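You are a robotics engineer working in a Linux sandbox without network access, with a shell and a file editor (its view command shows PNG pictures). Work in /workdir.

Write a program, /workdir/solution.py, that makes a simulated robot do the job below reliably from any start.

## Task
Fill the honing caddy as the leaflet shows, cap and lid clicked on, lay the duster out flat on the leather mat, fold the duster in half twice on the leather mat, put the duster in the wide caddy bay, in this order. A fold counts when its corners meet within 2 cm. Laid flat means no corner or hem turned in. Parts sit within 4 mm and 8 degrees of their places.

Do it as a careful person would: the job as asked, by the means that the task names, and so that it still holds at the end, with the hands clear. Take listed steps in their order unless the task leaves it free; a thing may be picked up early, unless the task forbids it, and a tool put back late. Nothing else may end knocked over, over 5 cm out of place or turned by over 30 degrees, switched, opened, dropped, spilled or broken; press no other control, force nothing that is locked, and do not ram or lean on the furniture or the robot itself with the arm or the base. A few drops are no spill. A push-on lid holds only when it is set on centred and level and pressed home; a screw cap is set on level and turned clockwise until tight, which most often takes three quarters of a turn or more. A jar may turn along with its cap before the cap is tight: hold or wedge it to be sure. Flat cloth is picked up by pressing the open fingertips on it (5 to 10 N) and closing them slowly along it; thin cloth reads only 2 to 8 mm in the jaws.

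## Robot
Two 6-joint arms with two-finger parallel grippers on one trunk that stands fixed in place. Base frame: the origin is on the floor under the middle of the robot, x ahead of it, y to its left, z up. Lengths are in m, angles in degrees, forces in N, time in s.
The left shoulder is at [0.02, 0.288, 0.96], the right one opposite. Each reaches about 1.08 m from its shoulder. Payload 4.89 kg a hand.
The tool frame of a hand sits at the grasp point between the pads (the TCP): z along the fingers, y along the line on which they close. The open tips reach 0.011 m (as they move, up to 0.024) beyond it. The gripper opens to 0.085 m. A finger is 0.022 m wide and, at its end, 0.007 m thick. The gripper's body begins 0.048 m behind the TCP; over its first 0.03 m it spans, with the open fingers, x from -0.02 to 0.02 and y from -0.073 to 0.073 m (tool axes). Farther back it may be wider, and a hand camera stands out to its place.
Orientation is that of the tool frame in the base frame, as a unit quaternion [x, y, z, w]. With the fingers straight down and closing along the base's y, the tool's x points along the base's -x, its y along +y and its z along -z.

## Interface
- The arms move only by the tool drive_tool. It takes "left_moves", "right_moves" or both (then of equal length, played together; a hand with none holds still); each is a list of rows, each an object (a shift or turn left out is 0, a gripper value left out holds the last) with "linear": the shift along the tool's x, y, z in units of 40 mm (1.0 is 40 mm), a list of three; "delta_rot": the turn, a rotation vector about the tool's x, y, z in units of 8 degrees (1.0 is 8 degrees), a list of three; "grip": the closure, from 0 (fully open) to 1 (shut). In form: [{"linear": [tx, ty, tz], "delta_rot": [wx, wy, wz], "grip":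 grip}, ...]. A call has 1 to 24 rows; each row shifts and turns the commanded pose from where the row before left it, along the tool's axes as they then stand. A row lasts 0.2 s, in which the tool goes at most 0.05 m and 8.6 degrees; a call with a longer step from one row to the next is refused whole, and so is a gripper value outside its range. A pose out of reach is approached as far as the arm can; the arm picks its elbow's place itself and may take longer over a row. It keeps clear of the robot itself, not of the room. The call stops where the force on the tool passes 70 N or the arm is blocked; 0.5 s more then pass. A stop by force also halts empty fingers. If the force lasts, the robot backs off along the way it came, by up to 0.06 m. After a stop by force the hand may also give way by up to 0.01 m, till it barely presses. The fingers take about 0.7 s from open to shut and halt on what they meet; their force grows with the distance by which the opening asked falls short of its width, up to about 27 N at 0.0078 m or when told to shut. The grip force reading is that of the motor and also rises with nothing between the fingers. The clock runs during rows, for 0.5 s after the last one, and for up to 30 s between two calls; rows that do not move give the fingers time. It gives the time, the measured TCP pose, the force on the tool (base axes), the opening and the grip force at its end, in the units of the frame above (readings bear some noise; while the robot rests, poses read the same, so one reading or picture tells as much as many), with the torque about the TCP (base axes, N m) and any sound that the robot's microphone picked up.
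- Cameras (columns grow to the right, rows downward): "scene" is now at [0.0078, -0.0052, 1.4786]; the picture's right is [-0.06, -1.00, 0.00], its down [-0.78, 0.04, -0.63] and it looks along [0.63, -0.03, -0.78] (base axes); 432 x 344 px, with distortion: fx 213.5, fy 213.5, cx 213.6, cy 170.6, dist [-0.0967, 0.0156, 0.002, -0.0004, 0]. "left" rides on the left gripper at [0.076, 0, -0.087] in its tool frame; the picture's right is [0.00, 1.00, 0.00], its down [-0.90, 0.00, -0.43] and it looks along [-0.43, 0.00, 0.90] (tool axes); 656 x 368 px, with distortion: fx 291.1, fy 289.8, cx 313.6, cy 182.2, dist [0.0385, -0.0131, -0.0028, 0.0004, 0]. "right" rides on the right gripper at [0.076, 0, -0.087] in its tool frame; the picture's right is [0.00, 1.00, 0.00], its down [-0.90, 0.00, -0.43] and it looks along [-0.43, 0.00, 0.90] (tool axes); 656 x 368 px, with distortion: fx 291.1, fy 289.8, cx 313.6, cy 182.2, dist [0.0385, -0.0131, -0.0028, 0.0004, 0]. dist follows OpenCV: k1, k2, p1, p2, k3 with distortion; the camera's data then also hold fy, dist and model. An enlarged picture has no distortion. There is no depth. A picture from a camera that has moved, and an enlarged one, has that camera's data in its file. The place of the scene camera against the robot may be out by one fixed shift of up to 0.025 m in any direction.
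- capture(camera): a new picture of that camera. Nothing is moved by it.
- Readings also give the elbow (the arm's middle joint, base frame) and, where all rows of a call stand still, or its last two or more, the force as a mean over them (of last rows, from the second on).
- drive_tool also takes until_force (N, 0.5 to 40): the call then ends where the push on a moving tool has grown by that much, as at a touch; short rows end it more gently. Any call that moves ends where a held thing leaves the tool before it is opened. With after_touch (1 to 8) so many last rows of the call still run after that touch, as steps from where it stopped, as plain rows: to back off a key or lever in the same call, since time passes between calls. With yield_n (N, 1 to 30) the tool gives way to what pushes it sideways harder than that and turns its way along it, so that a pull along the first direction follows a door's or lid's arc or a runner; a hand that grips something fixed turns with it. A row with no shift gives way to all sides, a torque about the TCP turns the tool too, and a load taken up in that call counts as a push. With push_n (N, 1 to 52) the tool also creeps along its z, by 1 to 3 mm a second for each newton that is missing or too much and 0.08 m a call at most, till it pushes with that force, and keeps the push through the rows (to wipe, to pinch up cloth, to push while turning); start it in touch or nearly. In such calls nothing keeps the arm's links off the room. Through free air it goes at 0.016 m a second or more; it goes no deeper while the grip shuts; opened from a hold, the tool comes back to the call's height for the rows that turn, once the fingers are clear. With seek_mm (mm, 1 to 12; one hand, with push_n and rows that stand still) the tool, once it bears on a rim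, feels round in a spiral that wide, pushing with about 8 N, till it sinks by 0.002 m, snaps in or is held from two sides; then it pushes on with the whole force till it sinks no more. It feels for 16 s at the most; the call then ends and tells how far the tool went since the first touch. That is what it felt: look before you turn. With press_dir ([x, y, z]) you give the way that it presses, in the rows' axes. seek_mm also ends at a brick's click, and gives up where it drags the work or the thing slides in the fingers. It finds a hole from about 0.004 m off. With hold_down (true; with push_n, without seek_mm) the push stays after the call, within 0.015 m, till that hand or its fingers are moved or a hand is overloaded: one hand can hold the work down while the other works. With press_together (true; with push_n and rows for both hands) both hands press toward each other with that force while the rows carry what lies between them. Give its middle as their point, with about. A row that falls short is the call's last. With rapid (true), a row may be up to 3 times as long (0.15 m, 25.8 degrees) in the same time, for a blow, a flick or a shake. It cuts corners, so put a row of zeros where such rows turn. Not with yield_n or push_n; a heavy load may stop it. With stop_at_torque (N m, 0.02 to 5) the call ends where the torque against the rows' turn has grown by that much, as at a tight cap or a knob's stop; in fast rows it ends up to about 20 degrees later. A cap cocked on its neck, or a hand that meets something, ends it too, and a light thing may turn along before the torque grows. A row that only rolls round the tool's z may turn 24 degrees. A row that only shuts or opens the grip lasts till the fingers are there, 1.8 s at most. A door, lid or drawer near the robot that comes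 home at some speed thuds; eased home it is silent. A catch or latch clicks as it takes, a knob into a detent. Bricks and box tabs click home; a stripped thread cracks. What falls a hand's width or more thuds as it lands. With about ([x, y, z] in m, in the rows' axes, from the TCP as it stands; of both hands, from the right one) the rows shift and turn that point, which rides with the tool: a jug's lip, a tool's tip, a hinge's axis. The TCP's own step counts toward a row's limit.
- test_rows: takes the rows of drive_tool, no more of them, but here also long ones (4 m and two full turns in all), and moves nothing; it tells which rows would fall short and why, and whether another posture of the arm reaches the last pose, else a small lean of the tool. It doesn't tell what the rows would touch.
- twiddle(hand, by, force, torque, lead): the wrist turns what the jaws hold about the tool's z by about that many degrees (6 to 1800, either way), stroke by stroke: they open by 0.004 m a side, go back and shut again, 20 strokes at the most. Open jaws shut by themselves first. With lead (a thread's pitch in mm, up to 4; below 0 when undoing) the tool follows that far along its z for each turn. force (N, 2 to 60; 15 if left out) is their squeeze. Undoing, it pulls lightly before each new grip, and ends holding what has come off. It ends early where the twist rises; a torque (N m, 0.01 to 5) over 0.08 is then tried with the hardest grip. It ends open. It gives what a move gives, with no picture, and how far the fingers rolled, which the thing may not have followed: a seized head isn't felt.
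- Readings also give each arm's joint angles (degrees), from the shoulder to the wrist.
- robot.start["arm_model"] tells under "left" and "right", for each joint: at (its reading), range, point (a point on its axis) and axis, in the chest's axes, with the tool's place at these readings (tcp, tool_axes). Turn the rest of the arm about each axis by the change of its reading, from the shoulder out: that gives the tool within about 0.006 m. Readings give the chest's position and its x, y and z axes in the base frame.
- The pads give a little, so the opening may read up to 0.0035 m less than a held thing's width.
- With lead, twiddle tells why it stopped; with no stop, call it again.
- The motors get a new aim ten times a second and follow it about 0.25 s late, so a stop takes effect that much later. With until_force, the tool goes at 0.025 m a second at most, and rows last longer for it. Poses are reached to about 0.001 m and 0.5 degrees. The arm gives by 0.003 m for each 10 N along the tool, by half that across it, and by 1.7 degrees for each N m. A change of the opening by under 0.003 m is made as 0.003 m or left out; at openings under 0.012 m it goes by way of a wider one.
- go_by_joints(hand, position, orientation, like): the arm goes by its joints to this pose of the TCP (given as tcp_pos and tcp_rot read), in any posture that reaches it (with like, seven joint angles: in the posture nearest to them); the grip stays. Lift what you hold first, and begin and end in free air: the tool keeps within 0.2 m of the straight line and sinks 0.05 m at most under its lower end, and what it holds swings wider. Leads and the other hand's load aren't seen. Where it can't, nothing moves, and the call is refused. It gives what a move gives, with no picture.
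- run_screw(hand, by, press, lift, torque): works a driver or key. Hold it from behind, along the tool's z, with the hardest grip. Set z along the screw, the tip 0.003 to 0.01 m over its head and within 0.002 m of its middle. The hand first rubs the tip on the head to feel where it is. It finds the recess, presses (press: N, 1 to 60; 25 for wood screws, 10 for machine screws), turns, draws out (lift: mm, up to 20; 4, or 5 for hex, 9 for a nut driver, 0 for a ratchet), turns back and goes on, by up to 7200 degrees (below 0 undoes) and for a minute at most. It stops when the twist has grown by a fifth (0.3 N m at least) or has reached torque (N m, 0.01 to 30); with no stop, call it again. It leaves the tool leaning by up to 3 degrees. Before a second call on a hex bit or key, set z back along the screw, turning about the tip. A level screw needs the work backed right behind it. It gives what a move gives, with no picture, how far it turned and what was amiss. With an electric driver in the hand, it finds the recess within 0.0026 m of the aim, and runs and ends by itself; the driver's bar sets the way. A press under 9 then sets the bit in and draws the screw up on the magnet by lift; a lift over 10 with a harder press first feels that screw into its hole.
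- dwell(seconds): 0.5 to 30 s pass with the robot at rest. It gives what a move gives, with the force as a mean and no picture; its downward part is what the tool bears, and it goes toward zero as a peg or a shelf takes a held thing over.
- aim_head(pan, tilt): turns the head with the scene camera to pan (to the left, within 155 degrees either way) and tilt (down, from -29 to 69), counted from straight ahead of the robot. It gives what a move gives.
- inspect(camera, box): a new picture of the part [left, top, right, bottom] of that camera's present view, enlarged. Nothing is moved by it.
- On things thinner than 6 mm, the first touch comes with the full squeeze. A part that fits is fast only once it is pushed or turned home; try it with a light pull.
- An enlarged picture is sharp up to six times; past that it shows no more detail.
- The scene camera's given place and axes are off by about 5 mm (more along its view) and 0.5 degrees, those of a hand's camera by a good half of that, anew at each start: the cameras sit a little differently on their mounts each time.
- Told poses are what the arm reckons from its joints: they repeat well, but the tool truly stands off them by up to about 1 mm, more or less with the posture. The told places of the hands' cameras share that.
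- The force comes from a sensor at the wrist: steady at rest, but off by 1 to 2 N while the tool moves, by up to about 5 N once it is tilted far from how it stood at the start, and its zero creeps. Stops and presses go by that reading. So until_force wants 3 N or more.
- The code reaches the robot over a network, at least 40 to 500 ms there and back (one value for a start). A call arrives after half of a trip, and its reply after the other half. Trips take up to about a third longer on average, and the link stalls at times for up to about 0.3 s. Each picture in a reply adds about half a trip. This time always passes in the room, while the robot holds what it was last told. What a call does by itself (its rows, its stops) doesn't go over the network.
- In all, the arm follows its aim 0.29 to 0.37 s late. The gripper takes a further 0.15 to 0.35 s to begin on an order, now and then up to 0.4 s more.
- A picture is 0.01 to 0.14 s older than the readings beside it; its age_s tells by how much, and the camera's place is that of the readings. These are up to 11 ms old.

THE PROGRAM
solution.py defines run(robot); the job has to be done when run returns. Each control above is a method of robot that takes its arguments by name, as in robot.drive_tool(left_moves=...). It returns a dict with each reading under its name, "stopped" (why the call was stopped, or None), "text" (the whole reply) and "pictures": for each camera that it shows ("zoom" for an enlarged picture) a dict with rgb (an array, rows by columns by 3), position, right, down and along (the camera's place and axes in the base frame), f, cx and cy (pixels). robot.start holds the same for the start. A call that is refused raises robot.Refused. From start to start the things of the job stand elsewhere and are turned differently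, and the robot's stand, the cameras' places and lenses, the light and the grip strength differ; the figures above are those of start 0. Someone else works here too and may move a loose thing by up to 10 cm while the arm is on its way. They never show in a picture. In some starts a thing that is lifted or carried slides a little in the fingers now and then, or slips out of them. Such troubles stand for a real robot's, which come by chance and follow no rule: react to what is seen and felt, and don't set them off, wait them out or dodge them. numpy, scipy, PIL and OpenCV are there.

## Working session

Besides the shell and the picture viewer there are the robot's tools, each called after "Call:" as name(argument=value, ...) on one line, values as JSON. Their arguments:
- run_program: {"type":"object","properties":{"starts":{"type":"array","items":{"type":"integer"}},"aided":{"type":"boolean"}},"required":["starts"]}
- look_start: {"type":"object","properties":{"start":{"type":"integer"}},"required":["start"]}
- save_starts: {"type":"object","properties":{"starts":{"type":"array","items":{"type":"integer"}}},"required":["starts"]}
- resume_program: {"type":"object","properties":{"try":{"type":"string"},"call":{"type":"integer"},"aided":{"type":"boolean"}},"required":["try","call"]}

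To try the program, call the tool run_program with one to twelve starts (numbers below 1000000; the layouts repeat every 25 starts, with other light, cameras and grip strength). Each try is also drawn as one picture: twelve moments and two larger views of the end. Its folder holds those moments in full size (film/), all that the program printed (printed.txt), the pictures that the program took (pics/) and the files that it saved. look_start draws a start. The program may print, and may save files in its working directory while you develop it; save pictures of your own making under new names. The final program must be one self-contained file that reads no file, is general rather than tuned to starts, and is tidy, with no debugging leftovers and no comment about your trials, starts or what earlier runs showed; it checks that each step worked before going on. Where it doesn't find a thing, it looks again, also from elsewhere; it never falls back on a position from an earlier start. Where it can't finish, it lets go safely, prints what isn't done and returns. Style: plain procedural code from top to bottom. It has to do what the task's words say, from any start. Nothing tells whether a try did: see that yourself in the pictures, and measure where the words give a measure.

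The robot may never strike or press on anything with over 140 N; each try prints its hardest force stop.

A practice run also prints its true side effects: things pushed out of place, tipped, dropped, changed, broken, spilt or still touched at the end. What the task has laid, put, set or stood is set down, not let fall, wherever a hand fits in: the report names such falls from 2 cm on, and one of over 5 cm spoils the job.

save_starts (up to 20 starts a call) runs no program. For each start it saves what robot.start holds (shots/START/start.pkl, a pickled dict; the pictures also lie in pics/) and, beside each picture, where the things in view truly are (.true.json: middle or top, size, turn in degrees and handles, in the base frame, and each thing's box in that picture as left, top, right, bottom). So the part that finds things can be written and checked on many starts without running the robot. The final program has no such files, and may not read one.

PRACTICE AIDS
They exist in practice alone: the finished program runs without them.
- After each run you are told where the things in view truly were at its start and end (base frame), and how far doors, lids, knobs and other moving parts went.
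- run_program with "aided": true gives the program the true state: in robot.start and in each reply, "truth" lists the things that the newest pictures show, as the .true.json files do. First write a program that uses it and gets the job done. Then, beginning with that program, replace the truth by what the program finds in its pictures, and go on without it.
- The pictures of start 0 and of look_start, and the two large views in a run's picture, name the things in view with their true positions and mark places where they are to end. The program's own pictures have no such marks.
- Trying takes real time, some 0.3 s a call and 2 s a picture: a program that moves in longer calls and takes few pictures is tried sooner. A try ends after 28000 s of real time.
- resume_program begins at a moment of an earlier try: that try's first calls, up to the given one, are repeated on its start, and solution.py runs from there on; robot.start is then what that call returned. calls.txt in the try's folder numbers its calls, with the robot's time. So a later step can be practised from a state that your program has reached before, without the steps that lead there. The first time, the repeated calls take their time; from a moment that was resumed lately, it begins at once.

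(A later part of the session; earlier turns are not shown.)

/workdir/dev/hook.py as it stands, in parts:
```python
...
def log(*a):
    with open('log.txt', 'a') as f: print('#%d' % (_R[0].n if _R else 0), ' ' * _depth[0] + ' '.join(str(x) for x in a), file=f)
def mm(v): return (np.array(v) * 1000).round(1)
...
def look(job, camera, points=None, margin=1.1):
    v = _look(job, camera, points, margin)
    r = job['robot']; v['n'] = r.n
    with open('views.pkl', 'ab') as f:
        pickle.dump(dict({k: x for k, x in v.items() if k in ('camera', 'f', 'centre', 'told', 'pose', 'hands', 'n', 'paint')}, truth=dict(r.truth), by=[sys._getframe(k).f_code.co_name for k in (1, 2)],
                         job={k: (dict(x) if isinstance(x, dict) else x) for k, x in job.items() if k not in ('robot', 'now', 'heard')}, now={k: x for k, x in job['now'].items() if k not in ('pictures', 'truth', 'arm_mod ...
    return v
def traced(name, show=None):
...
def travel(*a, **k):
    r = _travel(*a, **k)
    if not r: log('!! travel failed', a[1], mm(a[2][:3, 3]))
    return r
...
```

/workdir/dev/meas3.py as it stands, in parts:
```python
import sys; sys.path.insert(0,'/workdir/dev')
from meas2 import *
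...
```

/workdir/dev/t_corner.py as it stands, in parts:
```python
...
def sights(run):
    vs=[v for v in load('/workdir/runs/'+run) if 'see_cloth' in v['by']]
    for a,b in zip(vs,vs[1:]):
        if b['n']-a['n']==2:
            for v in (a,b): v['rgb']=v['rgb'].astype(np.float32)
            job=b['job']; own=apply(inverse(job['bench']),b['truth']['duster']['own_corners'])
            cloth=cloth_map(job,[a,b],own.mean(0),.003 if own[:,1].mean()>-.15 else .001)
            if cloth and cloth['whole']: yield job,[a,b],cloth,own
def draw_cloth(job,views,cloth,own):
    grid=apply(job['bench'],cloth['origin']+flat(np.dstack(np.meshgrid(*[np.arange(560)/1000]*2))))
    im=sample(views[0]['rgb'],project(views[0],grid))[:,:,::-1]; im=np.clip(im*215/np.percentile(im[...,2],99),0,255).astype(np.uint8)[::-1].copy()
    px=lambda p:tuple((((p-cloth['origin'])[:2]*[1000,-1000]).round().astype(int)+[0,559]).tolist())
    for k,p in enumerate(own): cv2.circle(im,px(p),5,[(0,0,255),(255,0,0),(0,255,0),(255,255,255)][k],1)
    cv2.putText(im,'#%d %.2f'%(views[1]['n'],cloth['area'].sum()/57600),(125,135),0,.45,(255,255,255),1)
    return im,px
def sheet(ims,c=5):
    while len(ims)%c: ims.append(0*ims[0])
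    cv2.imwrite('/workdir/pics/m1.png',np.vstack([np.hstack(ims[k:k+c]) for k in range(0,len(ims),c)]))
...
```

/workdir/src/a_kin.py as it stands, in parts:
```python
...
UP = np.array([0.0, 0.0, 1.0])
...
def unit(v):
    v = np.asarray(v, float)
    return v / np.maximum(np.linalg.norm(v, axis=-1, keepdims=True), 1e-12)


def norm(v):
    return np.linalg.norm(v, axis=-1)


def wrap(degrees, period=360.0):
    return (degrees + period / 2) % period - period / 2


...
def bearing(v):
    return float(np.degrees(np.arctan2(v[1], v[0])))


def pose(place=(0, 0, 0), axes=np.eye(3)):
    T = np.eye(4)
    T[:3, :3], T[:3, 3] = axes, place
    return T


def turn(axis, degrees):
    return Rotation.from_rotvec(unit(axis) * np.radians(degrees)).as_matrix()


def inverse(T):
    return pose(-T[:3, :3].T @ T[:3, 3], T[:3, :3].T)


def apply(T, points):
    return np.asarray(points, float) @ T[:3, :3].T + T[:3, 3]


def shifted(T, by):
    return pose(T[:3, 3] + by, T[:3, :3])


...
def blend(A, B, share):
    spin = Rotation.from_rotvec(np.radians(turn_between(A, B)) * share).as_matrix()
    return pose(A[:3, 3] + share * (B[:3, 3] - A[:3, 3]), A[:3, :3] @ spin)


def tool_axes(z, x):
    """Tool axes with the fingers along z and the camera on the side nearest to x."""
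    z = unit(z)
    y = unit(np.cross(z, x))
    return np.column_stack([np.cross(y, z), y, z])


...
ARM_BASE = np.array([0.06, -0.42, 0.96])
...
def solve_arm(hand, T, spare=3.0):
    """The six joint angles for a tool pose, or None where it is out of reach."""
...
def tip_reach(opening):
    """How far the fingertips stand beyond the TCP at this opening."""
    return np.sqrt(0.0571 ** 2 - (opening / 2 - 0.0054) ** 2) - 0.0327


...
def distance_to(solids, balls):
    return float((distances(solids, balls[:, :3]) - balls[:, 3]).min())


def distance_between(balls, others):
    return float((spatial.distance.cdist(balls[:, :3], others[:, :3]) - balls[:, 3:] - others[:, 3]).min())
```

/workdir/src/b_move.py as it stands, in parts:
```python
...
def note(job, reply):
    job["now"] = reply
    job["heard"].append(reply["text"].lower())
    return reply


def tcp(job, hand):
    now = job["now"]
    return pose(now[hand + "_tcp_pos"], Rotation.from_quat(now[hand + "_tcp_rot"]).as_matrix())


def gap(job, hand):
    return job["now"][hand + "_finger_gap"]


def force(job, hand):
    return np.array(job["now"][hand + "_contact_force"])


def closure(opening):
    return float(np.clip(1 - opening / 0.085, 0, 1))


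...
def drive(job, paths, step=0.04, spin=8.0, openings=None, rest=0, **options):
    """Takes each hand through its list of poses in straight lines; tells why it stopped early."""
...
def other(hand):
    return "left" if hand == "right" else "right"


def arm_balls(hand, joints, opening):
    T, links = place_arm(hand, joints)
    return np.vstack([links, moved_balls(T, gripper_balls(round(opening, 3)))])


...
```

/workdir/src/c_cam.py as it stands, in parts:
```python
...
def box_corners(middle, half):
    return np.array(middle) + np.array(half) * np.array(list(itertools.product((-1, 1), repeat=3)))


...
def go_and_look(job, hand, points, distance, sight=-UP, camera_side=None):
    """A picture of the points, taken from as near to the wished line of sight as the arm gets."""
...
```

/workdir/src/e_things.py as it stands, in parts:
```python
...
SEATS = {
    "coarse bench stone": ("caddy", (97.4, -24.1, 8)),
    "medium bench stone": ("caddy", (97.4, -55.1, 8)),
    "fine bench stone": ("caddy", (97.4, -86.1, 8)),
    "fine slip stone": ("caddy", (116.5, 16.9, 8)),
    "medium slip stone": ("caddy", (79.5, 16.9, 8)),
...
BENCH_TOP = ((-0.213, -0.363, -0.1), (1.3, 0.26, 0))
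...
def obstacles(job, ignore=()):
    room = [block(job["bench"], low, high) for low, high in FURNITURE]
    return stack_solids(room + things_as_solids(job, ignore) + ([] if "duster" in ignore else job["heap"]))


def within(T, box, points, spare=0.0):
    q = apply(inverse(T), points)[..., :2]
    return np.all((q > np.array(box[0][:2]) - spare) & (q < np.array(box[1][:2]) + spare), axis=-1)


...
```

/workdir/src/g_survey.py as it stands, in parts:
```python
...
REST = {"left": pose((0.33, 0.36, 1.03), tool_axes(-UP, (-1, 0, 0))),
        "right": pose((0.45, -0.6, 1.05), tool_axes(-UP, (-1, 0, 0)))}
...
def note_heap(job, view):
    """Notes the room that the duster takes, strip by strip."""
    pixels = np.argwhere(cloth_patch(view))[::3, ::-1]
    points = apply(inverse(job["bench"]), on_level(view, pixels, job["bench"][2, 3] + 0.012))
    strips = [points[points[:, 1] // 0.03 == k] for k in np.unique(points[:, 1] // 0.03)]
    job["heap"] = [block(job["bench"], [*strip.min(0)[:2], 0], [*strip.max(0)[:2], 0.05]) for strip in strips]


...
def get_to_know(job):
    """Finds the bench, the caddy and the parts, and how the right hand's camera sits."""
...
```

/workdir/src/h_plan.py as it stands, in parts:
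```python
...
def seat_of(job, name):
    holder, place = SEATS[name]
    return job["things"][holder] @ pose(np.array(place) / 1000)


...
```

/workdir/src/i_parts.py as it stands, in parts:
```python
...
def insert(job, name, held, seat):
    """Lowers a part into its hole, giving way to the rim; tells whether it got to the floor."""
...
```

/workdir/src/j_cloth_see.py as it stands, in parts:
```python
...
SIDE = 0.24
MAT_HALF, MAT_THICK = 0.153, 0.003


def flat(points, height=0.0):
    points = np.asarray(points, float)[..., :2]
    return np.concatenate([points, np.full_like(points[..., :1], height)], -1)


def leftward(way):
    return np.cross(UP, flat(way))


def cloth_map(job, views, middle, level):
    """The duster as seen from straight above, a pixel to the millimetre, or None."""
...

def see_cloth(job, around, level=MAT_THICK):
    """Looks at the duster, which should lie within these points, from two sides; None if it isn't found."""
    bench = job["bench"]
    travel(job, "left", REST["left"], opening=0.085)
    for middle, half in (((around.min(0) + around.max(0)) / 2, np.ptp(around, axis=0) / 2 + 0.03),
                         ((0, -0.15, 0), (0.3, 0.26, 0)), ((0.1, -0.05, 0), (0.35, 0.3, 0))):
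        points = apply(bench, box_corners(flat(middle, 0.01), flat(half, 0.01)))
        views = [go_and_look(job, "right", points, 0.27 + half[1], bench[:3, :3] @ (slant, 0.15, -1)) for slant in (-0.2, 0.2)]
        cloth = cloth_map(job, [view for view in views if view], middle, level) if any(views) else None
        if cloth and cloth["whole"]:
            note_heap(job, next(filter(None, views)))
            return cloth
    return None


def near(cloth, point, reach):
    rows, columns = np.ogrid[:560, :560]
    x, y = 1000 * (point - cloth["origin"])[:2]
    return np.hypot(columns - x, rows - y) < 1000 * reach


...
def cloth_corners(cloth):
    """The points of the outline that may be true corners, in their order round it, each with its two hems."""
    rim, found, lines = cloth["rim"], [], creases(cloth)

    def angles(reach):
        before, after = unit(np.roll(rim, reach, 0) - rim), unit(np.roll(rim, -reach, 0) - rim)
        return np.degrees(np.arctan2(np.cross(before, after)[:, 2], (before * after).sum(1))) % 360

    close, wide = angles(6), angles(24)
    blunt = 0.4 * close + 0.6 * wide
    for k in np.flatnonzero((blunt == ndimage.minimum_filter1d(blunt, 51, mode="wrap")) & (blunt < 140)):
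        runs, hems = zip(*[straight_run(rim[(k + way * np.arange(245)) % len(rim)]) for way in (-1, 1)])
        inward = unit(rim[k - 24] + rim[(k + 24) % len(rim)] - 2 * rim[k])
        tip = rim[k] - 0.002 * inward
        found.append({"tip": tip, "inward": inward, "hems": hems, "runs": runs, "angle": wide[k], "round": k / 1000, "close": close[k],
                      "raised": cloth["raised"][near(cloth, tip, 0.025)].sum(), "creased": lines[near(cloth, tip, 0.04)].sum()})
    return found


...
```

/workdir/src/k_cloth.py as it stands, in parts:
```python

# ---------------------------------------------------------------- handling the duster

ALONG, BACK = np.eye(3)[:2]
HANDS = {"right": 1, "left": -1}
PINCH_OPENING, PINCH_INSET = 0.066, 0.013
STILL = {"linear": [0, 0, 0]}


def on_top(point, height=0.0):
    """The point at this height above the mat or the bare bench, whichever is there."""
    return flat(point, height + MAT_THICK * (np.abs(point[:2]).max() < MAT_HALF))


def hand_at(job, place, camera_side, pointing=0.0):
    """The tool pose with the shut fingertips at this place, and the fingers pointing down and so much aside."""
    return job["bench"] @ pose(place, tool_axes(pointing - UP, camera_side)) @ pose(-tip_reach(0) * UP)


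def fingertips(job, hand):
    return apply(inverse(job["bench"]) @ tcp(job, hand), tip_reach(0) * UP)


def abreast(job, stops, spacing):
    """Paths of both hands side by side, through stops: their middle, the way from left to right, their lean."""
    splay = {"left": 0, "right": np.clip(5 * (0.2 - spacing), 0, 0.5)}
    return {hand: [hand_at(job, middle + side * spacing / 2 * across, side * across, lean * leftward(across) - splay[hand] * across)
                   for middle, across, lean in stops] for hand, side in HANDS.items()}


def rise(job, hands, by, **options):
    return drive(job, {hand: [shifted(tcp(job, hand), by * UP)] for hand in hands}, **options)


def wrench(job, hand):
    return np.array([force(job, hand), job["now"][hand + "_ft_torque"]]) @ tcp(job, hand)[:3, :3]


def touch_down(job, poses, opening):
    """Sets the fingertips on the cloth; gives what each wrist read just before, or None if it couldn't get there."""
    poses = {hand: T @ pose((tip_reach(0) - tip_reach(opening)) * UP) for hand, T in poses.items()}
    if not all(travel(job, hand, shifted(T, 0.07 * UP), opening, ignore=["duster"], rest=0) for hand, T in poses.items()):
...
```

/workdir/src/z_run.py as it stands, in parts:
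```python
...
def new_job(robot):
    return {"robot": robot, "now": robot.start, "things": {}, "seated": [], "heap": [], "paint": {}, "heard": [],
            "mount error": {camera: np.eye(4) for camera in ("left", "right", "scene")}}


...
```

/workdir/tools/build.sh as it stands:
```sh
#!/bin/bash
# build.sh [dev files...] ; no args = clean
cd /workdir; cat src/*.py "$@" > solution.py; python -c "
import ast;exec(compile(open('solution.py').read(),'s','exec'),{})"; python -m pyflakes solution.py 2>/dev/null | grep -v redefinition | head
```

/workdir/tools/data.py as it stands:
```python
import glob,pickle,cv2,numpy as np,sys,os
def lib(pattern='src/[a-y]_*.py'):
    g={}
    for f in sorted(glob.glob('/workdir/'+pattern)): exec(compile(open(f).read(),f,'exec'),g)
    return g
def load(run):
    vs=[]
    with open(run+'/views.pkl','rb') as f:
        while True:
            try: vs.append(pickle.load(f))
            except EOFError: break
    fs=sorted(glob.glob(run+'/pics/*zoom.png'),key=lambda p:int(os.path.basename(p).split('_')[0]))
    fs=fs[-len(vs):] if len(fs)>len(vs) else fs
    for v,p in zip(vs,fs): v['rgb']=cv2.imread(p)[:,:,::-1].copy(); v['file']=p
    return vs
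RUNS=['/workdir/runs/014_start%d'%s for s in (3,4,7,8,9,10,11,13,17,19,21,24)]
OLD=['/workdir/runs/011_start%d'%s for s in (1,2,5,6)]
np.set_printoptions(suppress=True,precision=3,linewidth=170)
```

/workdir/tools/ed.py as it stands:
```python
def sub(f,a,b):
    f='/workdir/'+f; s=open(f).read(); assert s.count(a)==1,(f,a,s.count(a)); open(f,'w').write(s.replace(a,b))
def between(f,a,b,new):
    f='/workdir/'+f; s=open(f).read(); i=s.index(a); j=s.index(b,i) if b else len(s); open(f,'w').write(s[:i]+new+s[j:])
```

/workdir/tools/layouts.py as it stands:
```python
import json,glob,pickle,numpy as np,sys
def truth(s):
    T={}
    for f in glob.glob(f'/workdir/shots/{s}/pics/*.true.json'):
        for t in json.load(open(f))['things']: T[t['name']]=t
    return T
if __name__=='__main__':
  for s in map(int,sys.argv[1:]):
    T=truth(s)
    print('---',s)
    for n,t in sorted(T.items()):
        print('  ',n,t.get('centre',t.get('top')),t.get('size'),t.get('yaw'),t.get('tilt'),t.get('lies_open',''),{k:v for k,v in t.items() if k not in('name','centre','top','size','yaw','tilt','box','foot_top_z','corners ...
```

View /workdir/pics/m1.png

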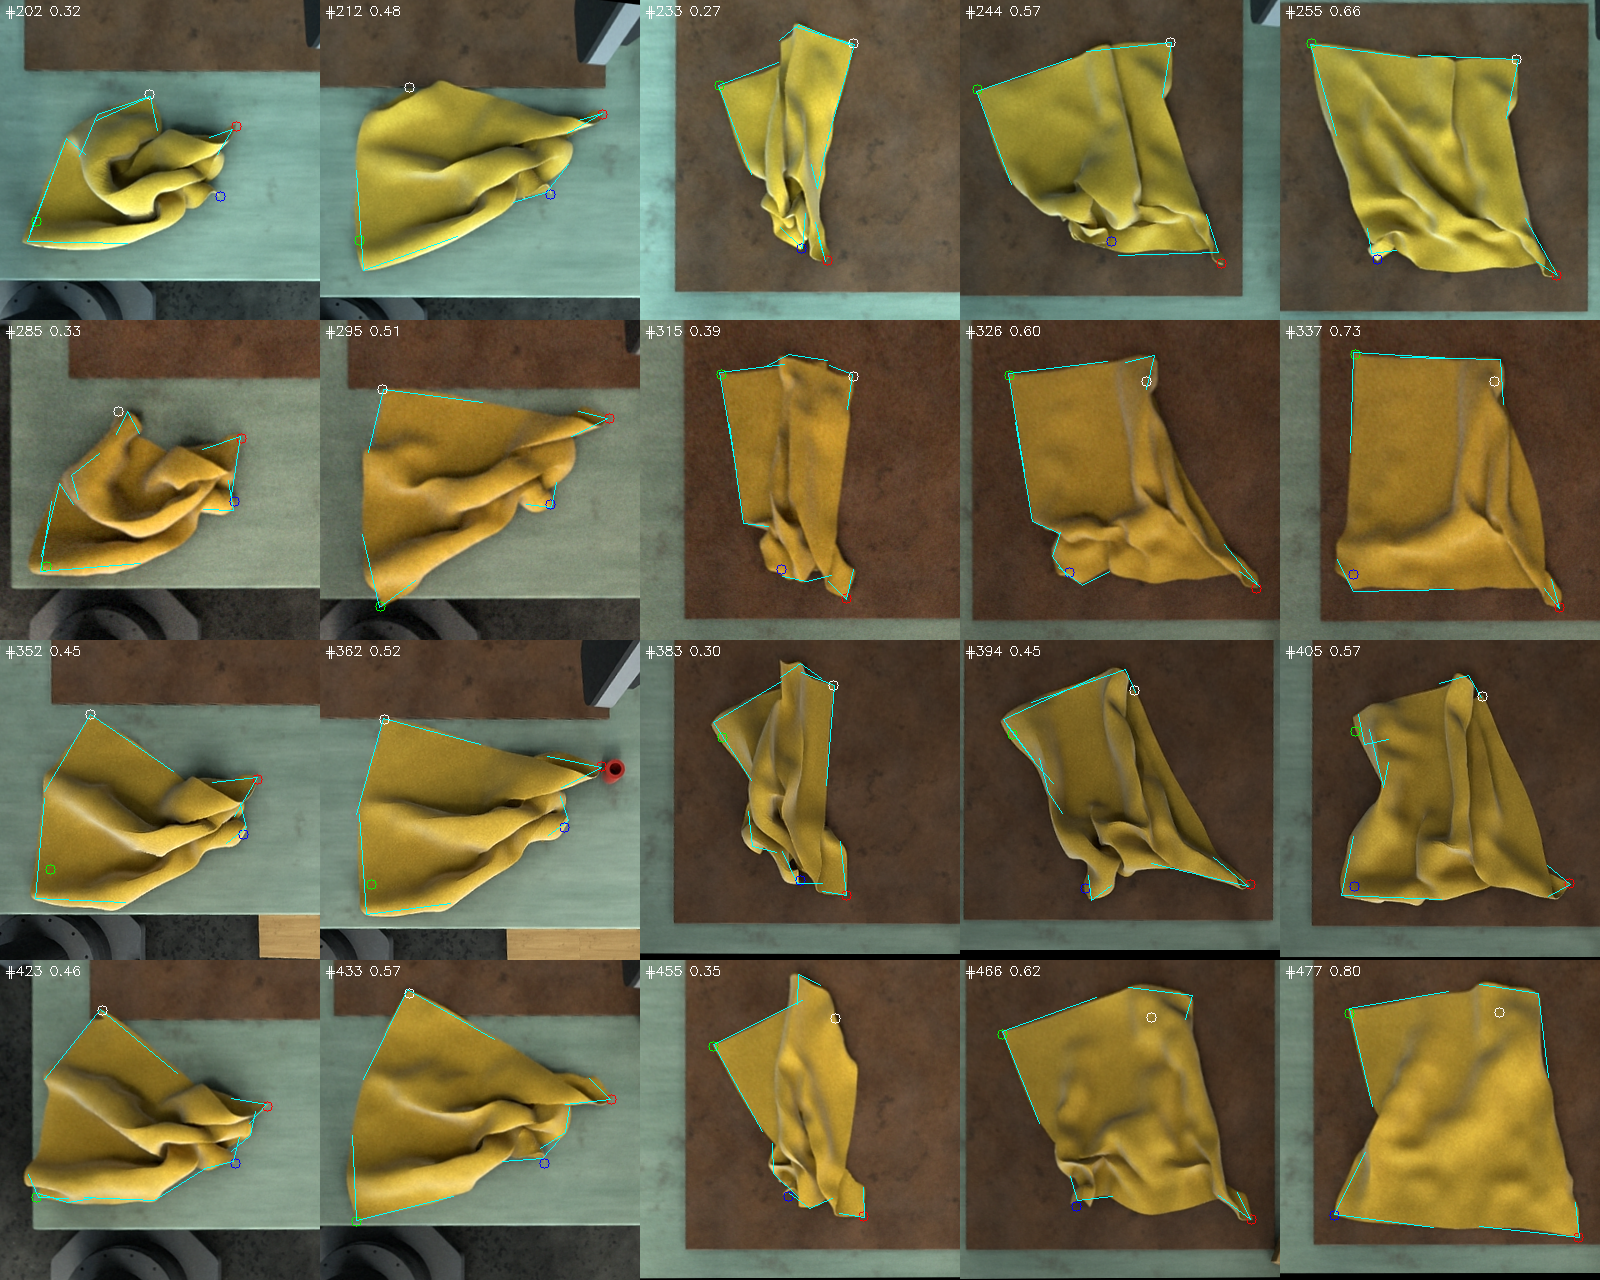

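```bash
cd /workdir; python - <<'E'
import sys; sys.path.insert(0,'tools')
from ed import *
between('src/j_cloth_see.py','        found.append({"tip": tip, "inward"',None,'''        doubt = lines[near(cloth, tip, 0.04)].sum() / 20 + cloth["raised"][near(cloth, tip, 0.025)].sum() / 200 + max(0, wide[k] - 97) / 15
        found.append({"tip": tip, "inward": inward, "hems": hems, "runs": runs, "angle": wide[k], "at": k, "doubt": doubt})
    return found


def cloth_square(cloth):
    """The four corners of a duster that lies more or less foursquare, by their order along and across the bench."""
    angle = wrap(cv2.minAreaRect((1000 * cloth["rim"][:, :2]).astype(np.float32))[2], 90)
    return np.array([[cloth["rim"][np.argmax(cloth["rim"] @ turn(UP, angle) @ (u, v, 0))] for v in (-1, 1)] for u in (-1, 1)])


def sides_of(square):
    """The lengths of the two sides that run along the bench, and of the two that run across it."""
    return norm(square[1] - square[0]), norm(square[:, 1] - square[:, 0])


def share_shown(cloth):
    return cloth["area"].sum() / (1000 * SIDE) ** 2


def lies_as(cloth, length, width, slack):
    """Whether the duster lies on the mat as a full rectangle of this size."""
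    lengths, widths = sides_of(cloth_square(cloth))
    return (max(*abs(lengths - length), *abs(widths - width)) < slack and np.abs(cloth["rim"][:, :2]).max() < MAT_HALF
            and abs(share_shown(cloth) * SIDE ** 2 - length * width) < slack * (length + width) / 2)
''')
open('src/k_cloth.py','w').write('''

# ---------------------------------------------------------------- handling the duster

ALONG, BACK = np.eye(3)[:2]
HANDS = {"right": 1, "left": -1}
PINCH_OPENING, PINCH_INSET, ONE_LAYER = 0.072, 0.013, 0.0014
STILL = {"linear": [0, 0, 0]}


def on_top(point, height=0.0):
    """The point at this height above the mat or the bare bench, whichever is there."""
    return flat(point, height + MAT_THICK * (np.abs(point[:2]).max() < MAT_HALF))


def is_level(start, end, spare):
    """Whether a strip of this half width lies all on the mat or all on the bare bench."""
    strip = np.vstack([np.linspace(start, end, 6) + side * spare * leftward(unit(end - start)) for side in (-1, 1)])
    return np.ptp([on_top(point)[2] for point in strip]) == 0 and within(np.eye(4), BENCH_TOP, strip).all()


def hand_at(job, place, camera_side, pointing=0.0):
    """The tool pose with the shut fingertips at this place, and the fingers pointing down and so much aside."""
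    return job["bench"] @ pose(place, tool_axes(pointing - UP, camera_side)) @ pose(-tip_reach(0) * UP)


def hand_on(job, place, camera_side, lean=0.0):
    """The tool pose with the fingertips bearing on this place, and the wrist leaning to the camera's side."""
    T = hand_at(job, on_top(place), camera_side, -lean * camera_side)
    return T @ pose([0.011 * np.sign(lean), 0, 0])


def fingertips(job, T):
    return apply(inverse(job["bench"]) @ T, tip_reach(0) * UP)


def abreast(job, stops, spacing, across=-BACK):
    """Paths of both hands side by side, through stops: how far ahead of the mat's middle, how high, how leaning."""
    splay, ahead = {"left": 0, "right": np.clip(6 * (0.2 - spacing), 0, 0.6)}, leftward(across)
    return {hand: [hand_at(job, flat(far * ahead + side * spacing / 2 * across, height + 0.01 * splay[hand]),
                           side * across, lean * ahead - splay[hand] * across) for far, height, lean in stops]
            for hand, side in HANDS.items()}


def is_clear(job, paths, opening):
    """Whether the arms can go through these poses together, clear of the room and of each other."""
    solids, last = obstacles(job, ["mat", "duster"]), {}
    legs = len(next(iter(paths.values()))) - 1
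    for at in np.linspace(0, legs, 4 * legs + 1):
        balls = []
        for hand, path in paths.items():
            joints = solve_arm(hand, blend(path[int(at)], path[min(int(at) + 1, legs)], at % 1), 5)
            if joints is None or np.abs(joints - last.get(hand, joints)).max() > 90:
                return False
            last[hand] = joints
            balls.append(arm_balls(hand, joints, opening if at == 0 else 0.0))
        if distance_to(solids, np.vstack(balls) * [1, 1, 1, 1.1] + [0, 0, 0.006, 0]) < 0.003:
            return False
        if len(balls) == 2 and distance_between(*balls) < 0:
            return False
    return True


def rise(job, hands, by, **options):
    return drive(job, {hand: [shifted(tcp(job, hand), by * UP)] for hand in hands}, **options)


def wrench(job, hand):
    return np.array([force(job, hand), job["now"][hand + "_ft_torque"]]) @ tcp(job, hand)[:3, :3]


def touch_down(job, poses, opening):
    """Sets the fingertips on the cloth; gives what each wrist read just before, or None if it couldn't get there."""
    poses = {hand: poses[hand] @ pose((tip_reach(0) - tip_reach(opening)) * UP) for hand in HANDS if hand in poses}
    if not all(get_to(job, hand, shifted(T, 0.07 * UP), opening) for hand, T in poses.items()):
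        return None
    drive(job, {hand: [shifted(T, 0.015 * UP)] for hand, T in poses.items()}, step=0.02, rest=2)
    free = {hand: wrench(job, hand) for hand in poses}
    for hand, T in poses.items():
        drive(job, {hand: [shifted(T, -0.003 * UP)]}, step=0.004, until_force=5)
    return free


def pinch(job, poses, opening=PINCH_OPENING):
    """Presses both open fingertips evenly on the cloth and gathers it; gives the least thickness that a hand holds."""
    free = touch_down(job, poses, opening)
    if free is None:
        return 0.0
    off_middle = dict.fromkeys(poses, 0.0)
    for _ in range(5):
        rows = {hand + "_moves": [{"delta_rot": [-3 * off, 0, 0]}, STILL, STILL, STILL] for hand, off in off_middle.items()}
        note(job, job["robot"].drive_tool(**rows, push_n=8))
        for hand in poses:
            push, torque = wrench(job, hand) - free[hand]
            off_middle[hand] = float(np.clip((torque[0] + tip_reach(opening) * push[1]) / min(push[2], -4), -0.04, 0.04))
        if max(map(abs, off_middle.values())) < 0.012:
            break
    rows = [{"grip": closure(width)} for width in np.linspace(opening, 0, 11)[1:]] + [STILL] * 2
    note(job, job["robot"].drive_tool(**{hand + "_moves": rows for hand in poses}, push_n=8))
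    rise(job, poses, 0.008, step=0.004, rest=1)
    held = [gap(job, hand) for hand in poses]
    if min(held) < ONE_LAYER or max(held) > 0.012:
        unpinch(job, poses, max(held) + 0.03)
        return 0.0
    return min(held)


def unpinch(job, hands, opening=0.03):
    """Opens leaning fingers upward and upright ones to both sides, and draws them off the cloth."""
    poses = {hand: tcp(job, hand) for hand in hands}
    poses = {hand: T @ pose([0, opening / 2 * np.clip(3 * T[2, 1], -1, 1), 0]) for hand, T in poses.items()}
    drive(job, {hand: [T] for hand, T in poses.items()}, step=opening / 4, openings=dict.fromkeys(hands, opening), rest=2)
    away = {hand: -0.09 * T[2, 1] * flat(T[:3, 1]) for hand, T in poses.items()}
    drive(job, {hand: [shifted(T, away[hand] + 0.015 * UP), shifted(T, away[hand] + 0.06 * UP)] for hand, T in poses.items()}, step=0.015)


def trail(job, paths, step=0.02):
    """Trails the held cloth along these paths and lets go of it at their end, or else where the hands were stopped."""
    stopped = drive(job, paths, step=step)
    if stopped:
        rise(job, paths, 0.02 - min(fingertips(job, tcp(job, hand))[2] for hand in paths), step=0.005, until_force=6)
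    unpinch(job, paths)
    return not stopped


def corner_holds(job, hand, corner, side):
    """Ways to pinch the cloth near a corner, best on this one of its two hems: how awkward, and the tool pose."""
    tip, inward, hem = corner["tip"], corner["inward"], corner["hems"][side]
    places = [(0 if corner["runs"][side] > 0.06 else 1.5, tip + SIDE / 4 * hem + (1 - 2 * side) * PINCH_INSET * leftward(hem), hem),
              (1, tip + 0.043 * inward, inward)]
    if corner["angle"] < 62:
        places = [(0.5, tip + 0.022 * inward, leftward(inward)), (2.5, tip + 0.043 * inward, inward)]
    holds = [(cost + 2 * abs(lean), hand_on(job, place, way * leftward(line), lean))
             for cost, place, line in places if is_level(place - 0.043 * line, place + 0.043 * line, 0.012)
             for way in (1, -1) for lean in (0, 0.25, -0.25, 0.5, -0.5)]
    return [(cost, T) for cost, T in holds if is_clear(job, {hand: [T]}, PINCH_OPENING)]


def plan_lay(job, cloth, whim):
    """The paths on which both hands take the duster up by two neighbouring corners, and whether that hold is neat."""
    corners, options = cloth_corners(cloth), []
    for first, second in itertools.permutations(corners, 2):
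        span, way_round = norm(second["tip"] - first["tip"]), (second["at"] - first["at"]) % len(cloth["rim"]) / 1000
        doubt = first["doubt"] + second["doubt"] + 40 * max(0, way_round - SIDE - 0.01) + 10 * abs(span - SIDE) + whim()
        for hands in itertools.permutations(HANDS):
            for (cost, A), (other_cost, B) in itertools.product(corner_holds(job, hands[0], first, 0), corner_holds(job, hands[1], second, 1)):
                neat = hands[0] == "left" and span > 0.19 and max(first["doubt"], second["doubt"]) < 1.6 and max(cost, other_cost) < 0.9
                options.append((doubt + cost + other_cost - 2 * neat, dict(zip(hands, (A, B))), neat))
    for _, poses, neat in sorted(options, key=lambda option: option[0])[:1500]:
        spacing = norm(fingertips(job, poses["left"]) - fingertips(job, poses["right"])) - 0.01
        tops = abreast(job, [(0, 0.21 if neat else 0.26, 0.7)], spacing)
        paths = {hand: [T, shifted(T, 0.03 * UP), shifted(blend(T, tops[hand][0], 0.3), 0.06 * UP), tops[hand][0]] for hand, T in poses.items()}
        if is_clear(job, paths, PINCH_OPENING):
            return paths, neat
    return None, False


def lay(job, paths, neat):
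    """Takes the duster up, stretches it and trails it out on the mat, so that its lower hem comes to lie flat."""
    if not pinch(job, {hand: path[0] for hand, path in paths.items()}):
        return False
    top = (0, 0.21 if neat else 0.26, 0.7)
    drive(job, {hand: path[2:] for hand, path in paths.items()}, step=0.03, rest=1)
    drive(job, abreast(job, [top], SIDE - 0.01), step=0.0025, until_force=3)
    spacing = norm(fingertips(job, tcp(job, "right")) - fingertips(job, tcp(job, "left"))) - 0.005
    if neat:
        stops = [(-0.17, 0.18, 0.5), (-0.16, 0.15, 0.5), (-0.03, 0.045, 1.0), (0.033, 0.025, 1.3), (0.028, 0.011, 1.3)]
    else:
        stops = [(0.13, 0.24, 1.0), (0.12, 0.19, 1.0), (-0.01, 0.07, 0.7), (-0.1, 0.02, 0.5)]
    return trail(job, abreast(job, [top] + stops, spacing), 0.025)


def stretch(job, square):
    """Presses on the two corners of the slackest side and draws them to their places on the mat."""
    axes = turn(UP, np.clip(bearing((square[:, 1] - square[:, 0]).sum(0)) - 90, -6, 6))
    corners = square.reshape(4, 3)
    middle = np.clip(np.clip(0, (corners @ axes).max(0) - SIDE / 2, (corners @ axes).min(0) + SIDE / 2), -0.012, 0.012)
    outward = flat(list(itertools.product((-1, 1), repeat=2))) @ axes.T
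    goals = flat(axes @ middle, MAT_THICK) + (SIDE / 2 + 0.001) * outward
    insets = 0.018 * unit(corners.mean(0) - corners)
    sides = sorted([(1, 3), (0, 2), (3, 2), (1, 0)],
                   key=lambda side: norm(corners[side[0]] - corners[side[1]]) - ((goals - corners) * outward)[list(side)].sum() / 2)
    for side, lean in itertools.product(sides, (0.15, 0.45, 0.8)):
        paths = {}
        for hand, k in zip(("left", "right"), side):
            shoulder = apply(inverse(job["bench"]), ARM_BASE * [1, HANDS[hand], 1])
            paths[hand] = [hand_on(job, place + insets[k], unit(flat(shoulder - corners[k])), lean) for place in (corners[k], goals[k])]
        if is_clear(job, paths, 0.0) and touch_down(job, {hand: path[0] for hand, path in paths.items()}, 0.0):
            drive(job, {hand: [shifted(tcp(job, hand), flat(last[:3, 3] - first[:3, 3], -0.0005))]
                        for hand, (first, last) in paths.items()}, step=0.008, push_n=6, rest=1)
            rise(job, paths, 0.06, step=0.02)
            return True
    return False


def lay_out(job):
    """Works on the duster till it lies flat on the mat; gives how it looks then, or None."""
    chance, stretches = np.random.default_rng(0), 0
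    for attempt in range(ATTEMPTS):
        cloth = see_cloth(job)
        if cloth is None or lies_as(cloth, SIDE, SIDE, 0.012):
            return cloth
        square = cloth_square(cloth)
        plain = [corner["tip"] for corner in cloth_corners(cloth) if corner["doubt"] < 2.2 and np.abs(corner["tip"]).max() < MAT_HALF + 0.005]
        all_out = len(plain) >= 4 and spatial.distance.cdist(square.reshape(4, 3), plain).min(1).max() < 0.01
        if all_out and stretches < 5 and stretch(job, square):
            stretches += 1
            continue
        paths, neat = plan_lay(job, cloth, lambda: chance.uniform(0, attempt / 4))
        if paths:
            stretches = 0
            if lay(job, paths, neat):
                job["cloth near"] = MAT_CORNERS
    return None


ATTEMPTS = 9


def fold_once(job, square):
    """Pinches up the middle line at both side hems and lays the two halves down on one another."""
    right, left = square.mean(0)
    across, spacing = unit(right - left), norm(right - left) - 2 * PINCH_INSET
    poses = {hand: hand_on(job, (left + right + side * spacing * across) / 2, side * across) for hand, side in HANDS.items()}
    if not is_clear(job, {hand: [T] for hand, T in poses.items()}, PINCH_OPENING) or not pinch(job, poses):
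        return False
    rise(job, HANDS, 0.07, step=0.015)
    return trail(job, abreast(job, [(0.02, 0.115, 0.2), (0.09, 0.115, 0.5), (0.04, 0.075, 0.7), (-0.04, 0.012, 1.2)], spacing - 0.002), 0.015)


def fold_again(job, square, inset=0.03):
    """Pinches up the middle line of both layers, near the first fold, and lays the halves on one another."""
    spine, hems = square.mean(1)
    across = unit(hems - spine)
    if not pinch(job, {"right": hand_on(job, spine + inset * across, -across)}):
        return False
    rise(job, ["right"], 0.07, step=0.015)
    aside = (inset - SIDE / 4) * ALONG
    stops = [(0.01, 0.11, 0.1), (0.03, 0.11, 0.3), (-0.02, 0.07, 0.7), (-0.09, 0.014, 1.2)]
    return trail(job, {"right": [hand_at(job, flat(aside + far * BACK, height), -ALONG, lean * BACK) for far, height, lean in stops]}, 0.015)
''')
between('src/j_cloth_see.py','def see_cloth','def near','''def get_to(job, hand, goal, opening):
    """Takes a hand to the goal, if need be by way of its resting place and with the other hand out of the way."""
    if travel(job, hand, goal, opening, ignore=["duster"]):
        return True
    return travel(job, hand, REST[hand], ignore=["duster"]) and travel(job, hand, goal, opening, ignore=["duster"])


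def rest_left(job):
    if norm(tcp(job, "left")[:3, 3] - REST["left"][:3, 3]) > 0.02 and not travel(job, "left", REST["left"], 0.03, ignore=["duster"]):
        travel(job, "right", REST["right"], 0.03, ignore=["duster"])
        travel(job, "left", REST["left"], 0.03, ignore=["duster"])


def see_cloth(job):
    """Looks at the duster from two sides, first where it should lie and then all round; None if it isn't found."""
    bench, around = job["bench"], job["cloth near"]
    rest_left(job)
    for middle, half in (((around.min(0) + around.max(0)) / 2, np.ptp(around, axis=0) / 2 + 0.03),
                         ((0, -0.15, 0), (0.3, 0.26, 0)), ((0.1, -0.05, 0), (0.35, 0.3, 0))):
        points = apply(bench, box_corners(flat(middle, 0.01), flat(half, 0.01)))
        views = [go_and_look(job, "right", points, 0.27 + half[1], bench[:3, :3] @ (slant, 0.15, -1)) for slant in (-0.2, 0.2)]
        cloth = cloth_map(job, [view for view in views if view], middle, MAT_THICK) if any(views) else None
        if cloth and cloth["whole"]:
            note_heap(job, next(filter(None, views)))
            return cloth
    return None


''')
sub('src/j_cloth_see.py','MAT_HALF, MAT_THICK = 0.153, 0.003\n','MAT_HALF, MAT_THICK = 0.153, 0.003\nMAT_CORNERS = box_corners(0, (0.14, 0.14, 0))\n')
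sub('src/g_survey.py','''    strips = [points''','''    job["cloth near"] = points
    strips = [points''')
sub('src/k_cloth.py','''            stretches += 1
            continue
''','''            stretches += 1
            job["cloth near"] = MAT_CORNERS
            continue
''')
E
cat > dev/t_lay.py <<'E'
import sys,time; sys.path.insert(0,'/workdir/dev')
from t_corner import *
ims=[]
for run in sys.argv[1:]:
    for job,vs,cloth,own in sights(run):
      im,px=draw_cloth(job,vs,cloth,own); job['things']={k:pose(T[:3,3],Rotation.from_matrix(T[:3,:3]).as_matrix()) for k,T in job['things'].items() if k in ('mat','caddy')}
      for c in cloth_corners(cloth): cv2.putText(im,'%.1f'%c['doubt'],px(c['tip']),0,.4,(255,255,255),1)
      t=time.time(); paths,neat=plan_lay(job,cloth,lambda:0); print(vs[1]['n'],bool(paths),neat,'%.1fs'%(time.time()-t),end=' | ')
      for h,p in (paths or {}).items():
        T=inverse(job['bench'])@p[0]; col=(0,0,255) if h=='right' else (255,0,0)
        cv2.line(im,px(apply(T,(0,-.036,.024))),px(apply(T,(0,.036,.024))),col,2); cv2.line(im,px(apply(T,(0,0,.024))),px(apply(T,(.015,0,.024))),col,1); cv2.circle(im,px(apply(T,(0,0,-.05))),3,col,-1)
      ims.append(im[120:440,120:440])
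sheet(ims)
E
python dev/t_lay.py 023_start27 023_start30 023_start35
```

```text
202 True False 1.9s | 212 True False 0.5s | 233 True False 2.7s | 244 True True 0.5s | 255 True True 1.1s | 285 True False 2.8s | 295 True False 0.8s | 315 True False 2.3s | 326 True False 2.1s | 337 True True 1.0s | 423 True False 2.7s | 433 True False 1.4s | 455 True False 2.1s | 466 True False 0.9s | 477 True False 1.0s | 
```

View /workdir/pics/m1.png

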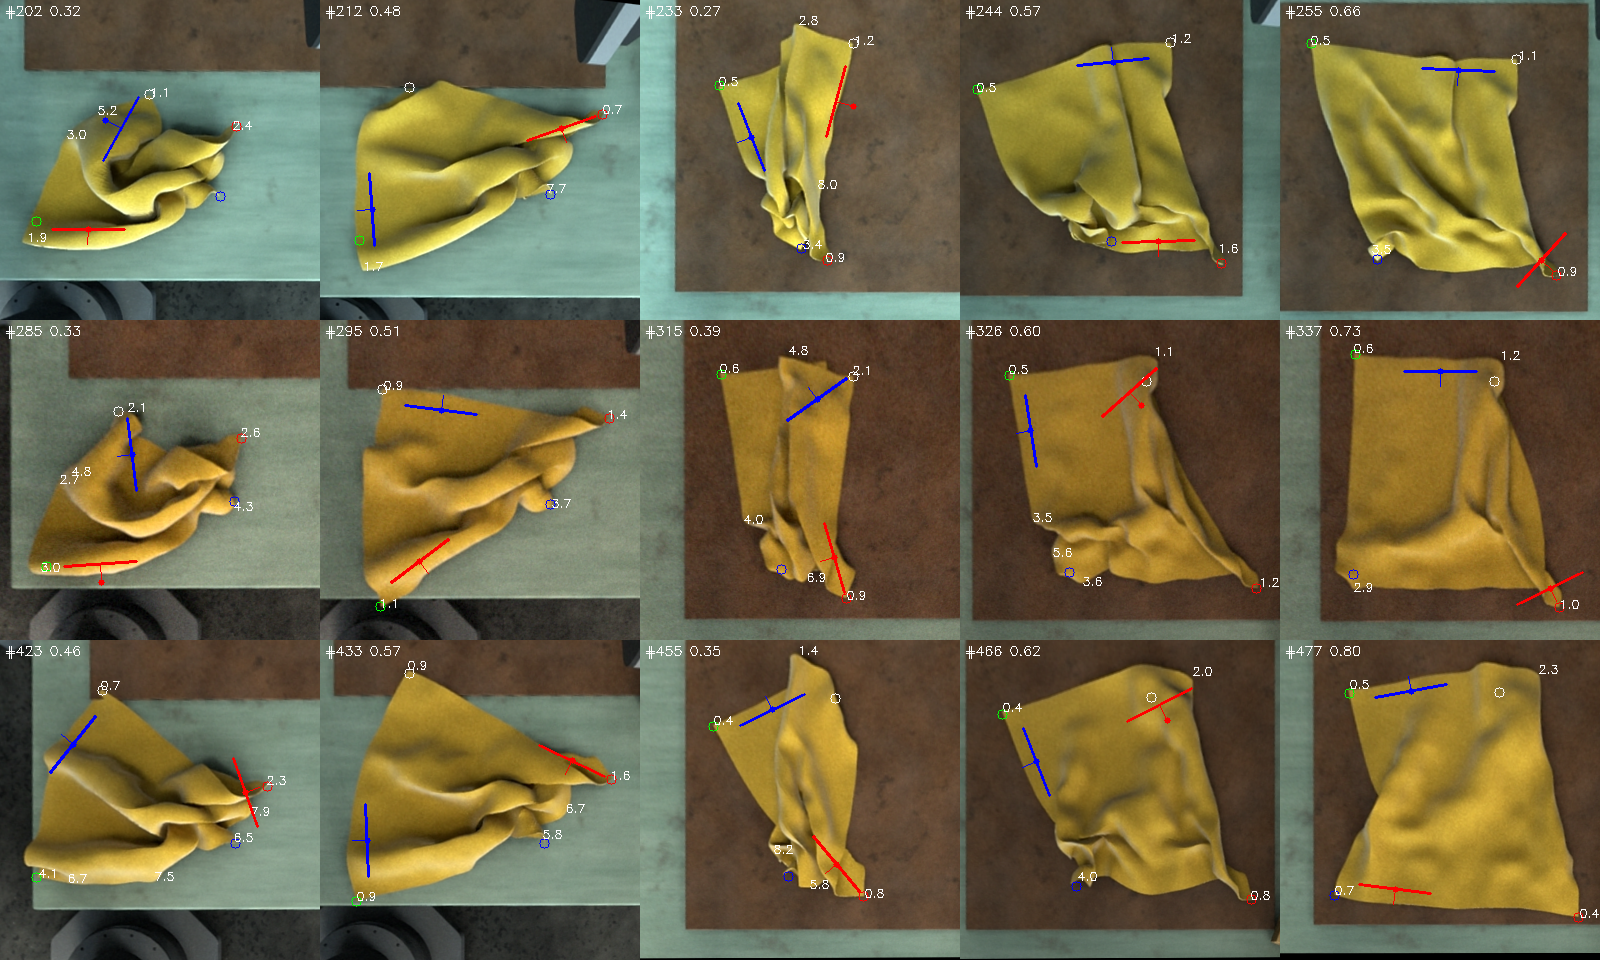

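```bash
cd /workdir; python - <<'E'
import sys; sys.path.insert(0,'tools')
from ed import *
between('src/k_cloth.py','def corner_holds','    for _, poses, neat in sorted','''def corner_holds(job, hand, corner, side):
    """Ways to pinch the cloth near a corner, best on this one of its two hems: how awkward, and the tool pose."""
    tip, inward, hem = corner["tip"], corner["inward"], corner["hems"][side]
    places = [(cost + 1.5 * (corner["runs"][side] < far), tip + far * hem + (1 - 2 * side) * PINCH_INSET * leftward(hem), hem)
              for cost, far in ((0, 0.06), (1.5, 0.09))] + [(1, tip + 0.043 * inward, inward)]
    if corner["angle"] < 62:
        places = [(1, tip + 0.022 * inward, leftward(inward)), (3, tip + 0.043 * inward, inward)]
    holds = [(cost + 2 * abs(lean), hand_on(job, place, way * leftward(line), lean))
             for cost, place, line in places if is_level(place - 0.043 * line, place + 0.043 * line, 0.012)
             for way in (1, -1) for lean in (0, 0.25, -0.25, 0.5, -0.5)]
    return [(cost, T) for cost, T in holds if is_clear(job, {hand: [T]}, PINCH_OPENING)]


def plan_lay(job, cloth, whim):
    """The paths on which both hands take the duster up by two neighbouring corners, and whether that hold is neat."""
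    corners, options = cloth_corners(cloth), []
    for first, second in itertools.permutations(corners, 2):
        span, way_round = second["tip"] - first["tip"], (second["at"] - first["at"]) % len(cloth["rim"]) / 1000
        doubt = first["doubt"] + second["doubt"] + 80 * max(0, way_round - SIDE - 0.01) + 10 * abs(norm(span) - SIDE) + whim()
        plain = norm(span) > 0.19 and max(first["doubt"], second["doubt"]) < 1.6
        for hands in itertools.permutations(HANDS):
            for (cost, A), (other_cost, B) in itertools.product(corner_holds(job, hands[0], first, 0), corner_holds(job, hands[1], second, 1)):
                twist = 2 + (A[:3, 0] - B[:3, 0]) @ job["bench"][:3, :3] @ unit(span)
                neat = plain and hands[0] == "left" and max(cost, other_cost, twist) < 0.9
                options.append((doubt + cost + other_cost + 1.5 * twist - 2 * neat, dict(zip(hands, (A, B))), neat))
''')
E
cat > dev/clothlib.py <<'E'

U, V = np.eye(3)[:2]
def own(job): return apply(inverse(job['bench']), job['robot'].truth['duster']['own_corners'])
def state(job, tag=''):
    if 'duster' not in job['robot'].truth: return log('CLOTH', tag)
    d = job['robot'].truth['duster']; c = own(job)
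    log('CLOTH', tag, str(mm(c).round().astype(int).tolist()).replace(' ', ''), 'sides', mm(norm(c - np.roll(c, -1, 0))).round().astype(int), d['lies_open'], 'top', mm(d['top_z'] - .743), 'real', round(time.time() - _t0))
def jaws(job, hand): return look(job, hand, apply(tcp(job, hand), box_corners((0, 0, .03), (.02, .09, .05))))
def resumed(robot):
    job = new_job(robot); job.update(pickle.loads(SNAP)); return job
def after(name, then):
    f = globals()[name]
    def g(*a, **k):
        r = f(*a, **k); then(r, *a); return r
    globals()[name] = g
def before(name, first):
    f = globals()[name]
    def g(*a, **k):
        first(*a); return f(*a, **k)
    globals()[name] = g
after('see_cloth', lambda r, job, *a: state(job, 'area %.2f %s' % (share_shown(r), mm(sides_of(cloth_square(r))).ravel().round().astype(int)) if r else 'NOT SEEN'))
after('pinch', lambda r, job, poses, *a: log('PINCH', mm(r), *['%s %.1f' % (h[0], 1000 * gap(job, h)) for h in poses]))
after('plan_lay', lambda r, job, *a: log('PLAN', r[1], r[0] and {h: mm(fingertips(job, p[0])).round().tolist() for h, p in r[0].items()}))
before('trail', lambda job, *a: (look(job, 'scene', apply(job['bench'], box_corners((0, 0, .12), (.12, .15, .12)))), state(job, 'hang')))
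before('unpinch', lambda job, *a: (jaws(job, 'right'), state(job, 'down')))
for _n in ('lay', 'stretch', 'fold_once', 'fold_again', 'toss'): traced(_n)
E
cat > dev/cloth2.py <<'E'
def experiment(robot):
    job = new_job(robot); get_to_know(job); pick = int(abs(job['bench'][0, 3]) * 1e5) % 3
    cloth = lay_out(job)
    if not cloth: return
    for _ in range(2):
        if fold_once(job, cloth_square(cloth)): break
    cloth = see_cloth(job); inset = (.013, .03, .05)[pick]; log('INSET', inset)
    fold_again(job, cloth_square(cloth), inset); see_cloth(job)
E
sed -i 's/^ATTEMPTS = 9/ATTEMPTS = 8/' src/k_cloth.py; tools/build.sh dev/hook.py dev/clothlib.py dev/cloth2.py
cat > dev/t_reach.py <<'E'
import sys; sys.path.insert(0,'/workdir/tools')
from layouts import truth
from data import *
globals().update(lib())
JOBS=[]
for s in range(25):
    T=truth(s); B=pose(np.array(T['leather mat']['top'])-.003*UP,turn(UP,-45)); c=T['honing caddy']
    job={'bench':B,'things':{'mat':B,'caddy':pose(np.array(c['centre'])-.015*UP,turn(UP,c['yaw']))},'heap':[]}
    for n in SEATS: job['things'][n]=seat_of(job,n)
    JOBS.append(job)
if __name__=='__main__':
  for name,stops in (('neat',[(0,.21,.7),(-0.17, 0.18, 0.5), (-0.16, 0.15, 0.5), (-0.03, 0.045, 1.0), (0.033, 0.025, 1.3), (0.028, 0.011, 1.3)]),('rough',[(0,.26,.7),(0.13, 0.24, 1.0), (0.12, 0.19, 1.0), (-0.01, 0.07, 0.7), (-0.1, 0.02, 0.5)]),('fold',[(0,.003,0),(0.02, 0.115, 0.2), (0.09, 0.115, 0.5), (0.04, 0.075, 0.7), (-0.04, 0.012, 1.2)])):
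    for sp in (.15,.18,.21,.23): print(name,sp,[sum(is_clear(j,abreast(j,[s],sp),.03) for j in JOBS) for s in stops])
E
python dev/t_reach.py
```

```text
neat 0.15 [25, 25, 25, 25, 25, 0]
neat 0.18 [25, 25, 25, 25, 25, 0]
neat 0.21 [25, 25, 25, 25, 25, 0]
neat 0.23 [25, 25, 25, 25, 25, 0]
rough 0.15 [25, 25, 25, 25, 25]
rough 0.18 [24, 25, 25, 25, 25]
rough 0.21 [22, 25, 25, 25, 25]
rough 0.23 [11, 25, 25, 25, 25]
fold 0.15 [25, 25, 25, 25, 0]
fold 0.18 [25, 25, 25, 25, 0]
fold 0.21 [25, 25, 25, 25, 0]
fold 0.23 [25, 25, 25, 25, 0]
```

```bash
cd /workdir; cat > /tmp/a.py <<'E'
import sys; sys.path.insert(0,'dev')
from t_reach import *
for s in [(0,.25,.7),(0,.25,1.),(.04,.25,.7),(.04,.25,.9),(-.04,.25,1.),(0,.24,.9)]: print(s,[sum(is_clear(j,abreast(j,[s],sp),.0) for j in JOBS) for sp in (.11,.14,.18,.23)])
print([sum(is_clear(j,abreast(j,[s],.21),.0) for j in JOBS) for s in ((0.028, 0.011, 1.3),(-0.04, 0.012, 1.2))])
E
python /tmp/a.py
```

```text
(0, 0.25, 0.7) [25, 25, 24, 22]
(0, 0.25, 1.0) [25, 25, 25, 25]
(0.04, 0.25, 0.7) [25, 25, 24, 11]
(0.04, 0.25, 0.9) [25, 25, 25, 25]
(-0.04, 0.25, 1.0) [25, 25, 25, 25]
(0, 0.24, 0.9) [25, 25, 25, 25]
[25, 25]
```

```bash
cd /workdir; python - <<'E'
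import sys; sys.path.insert(0,'tools')
from ed import *
sub('src/k_cloth.py','[(0, 0.21 if neat else 0.26, 0.7)]','[ALOFT[neat]]')
sub('src/k_cloth.py','    top = (0, 0.21 if neat else 0.26, 0.7)\n','    top = ALOFT[neat]\n')
sub('src/k_cloth.py','STILL = {"linear": [0, 0, 0]}\n','STILL = {"linear": [0, 0, 0]}\nALOFT = {True: (0, 0.21, 0.7), False: (0, 0.25, 1.0)}\n')
E
tools/build.sh dev/hook.py dev/clothlib.py dev/cloth2.py
```

```text
(no output)
```

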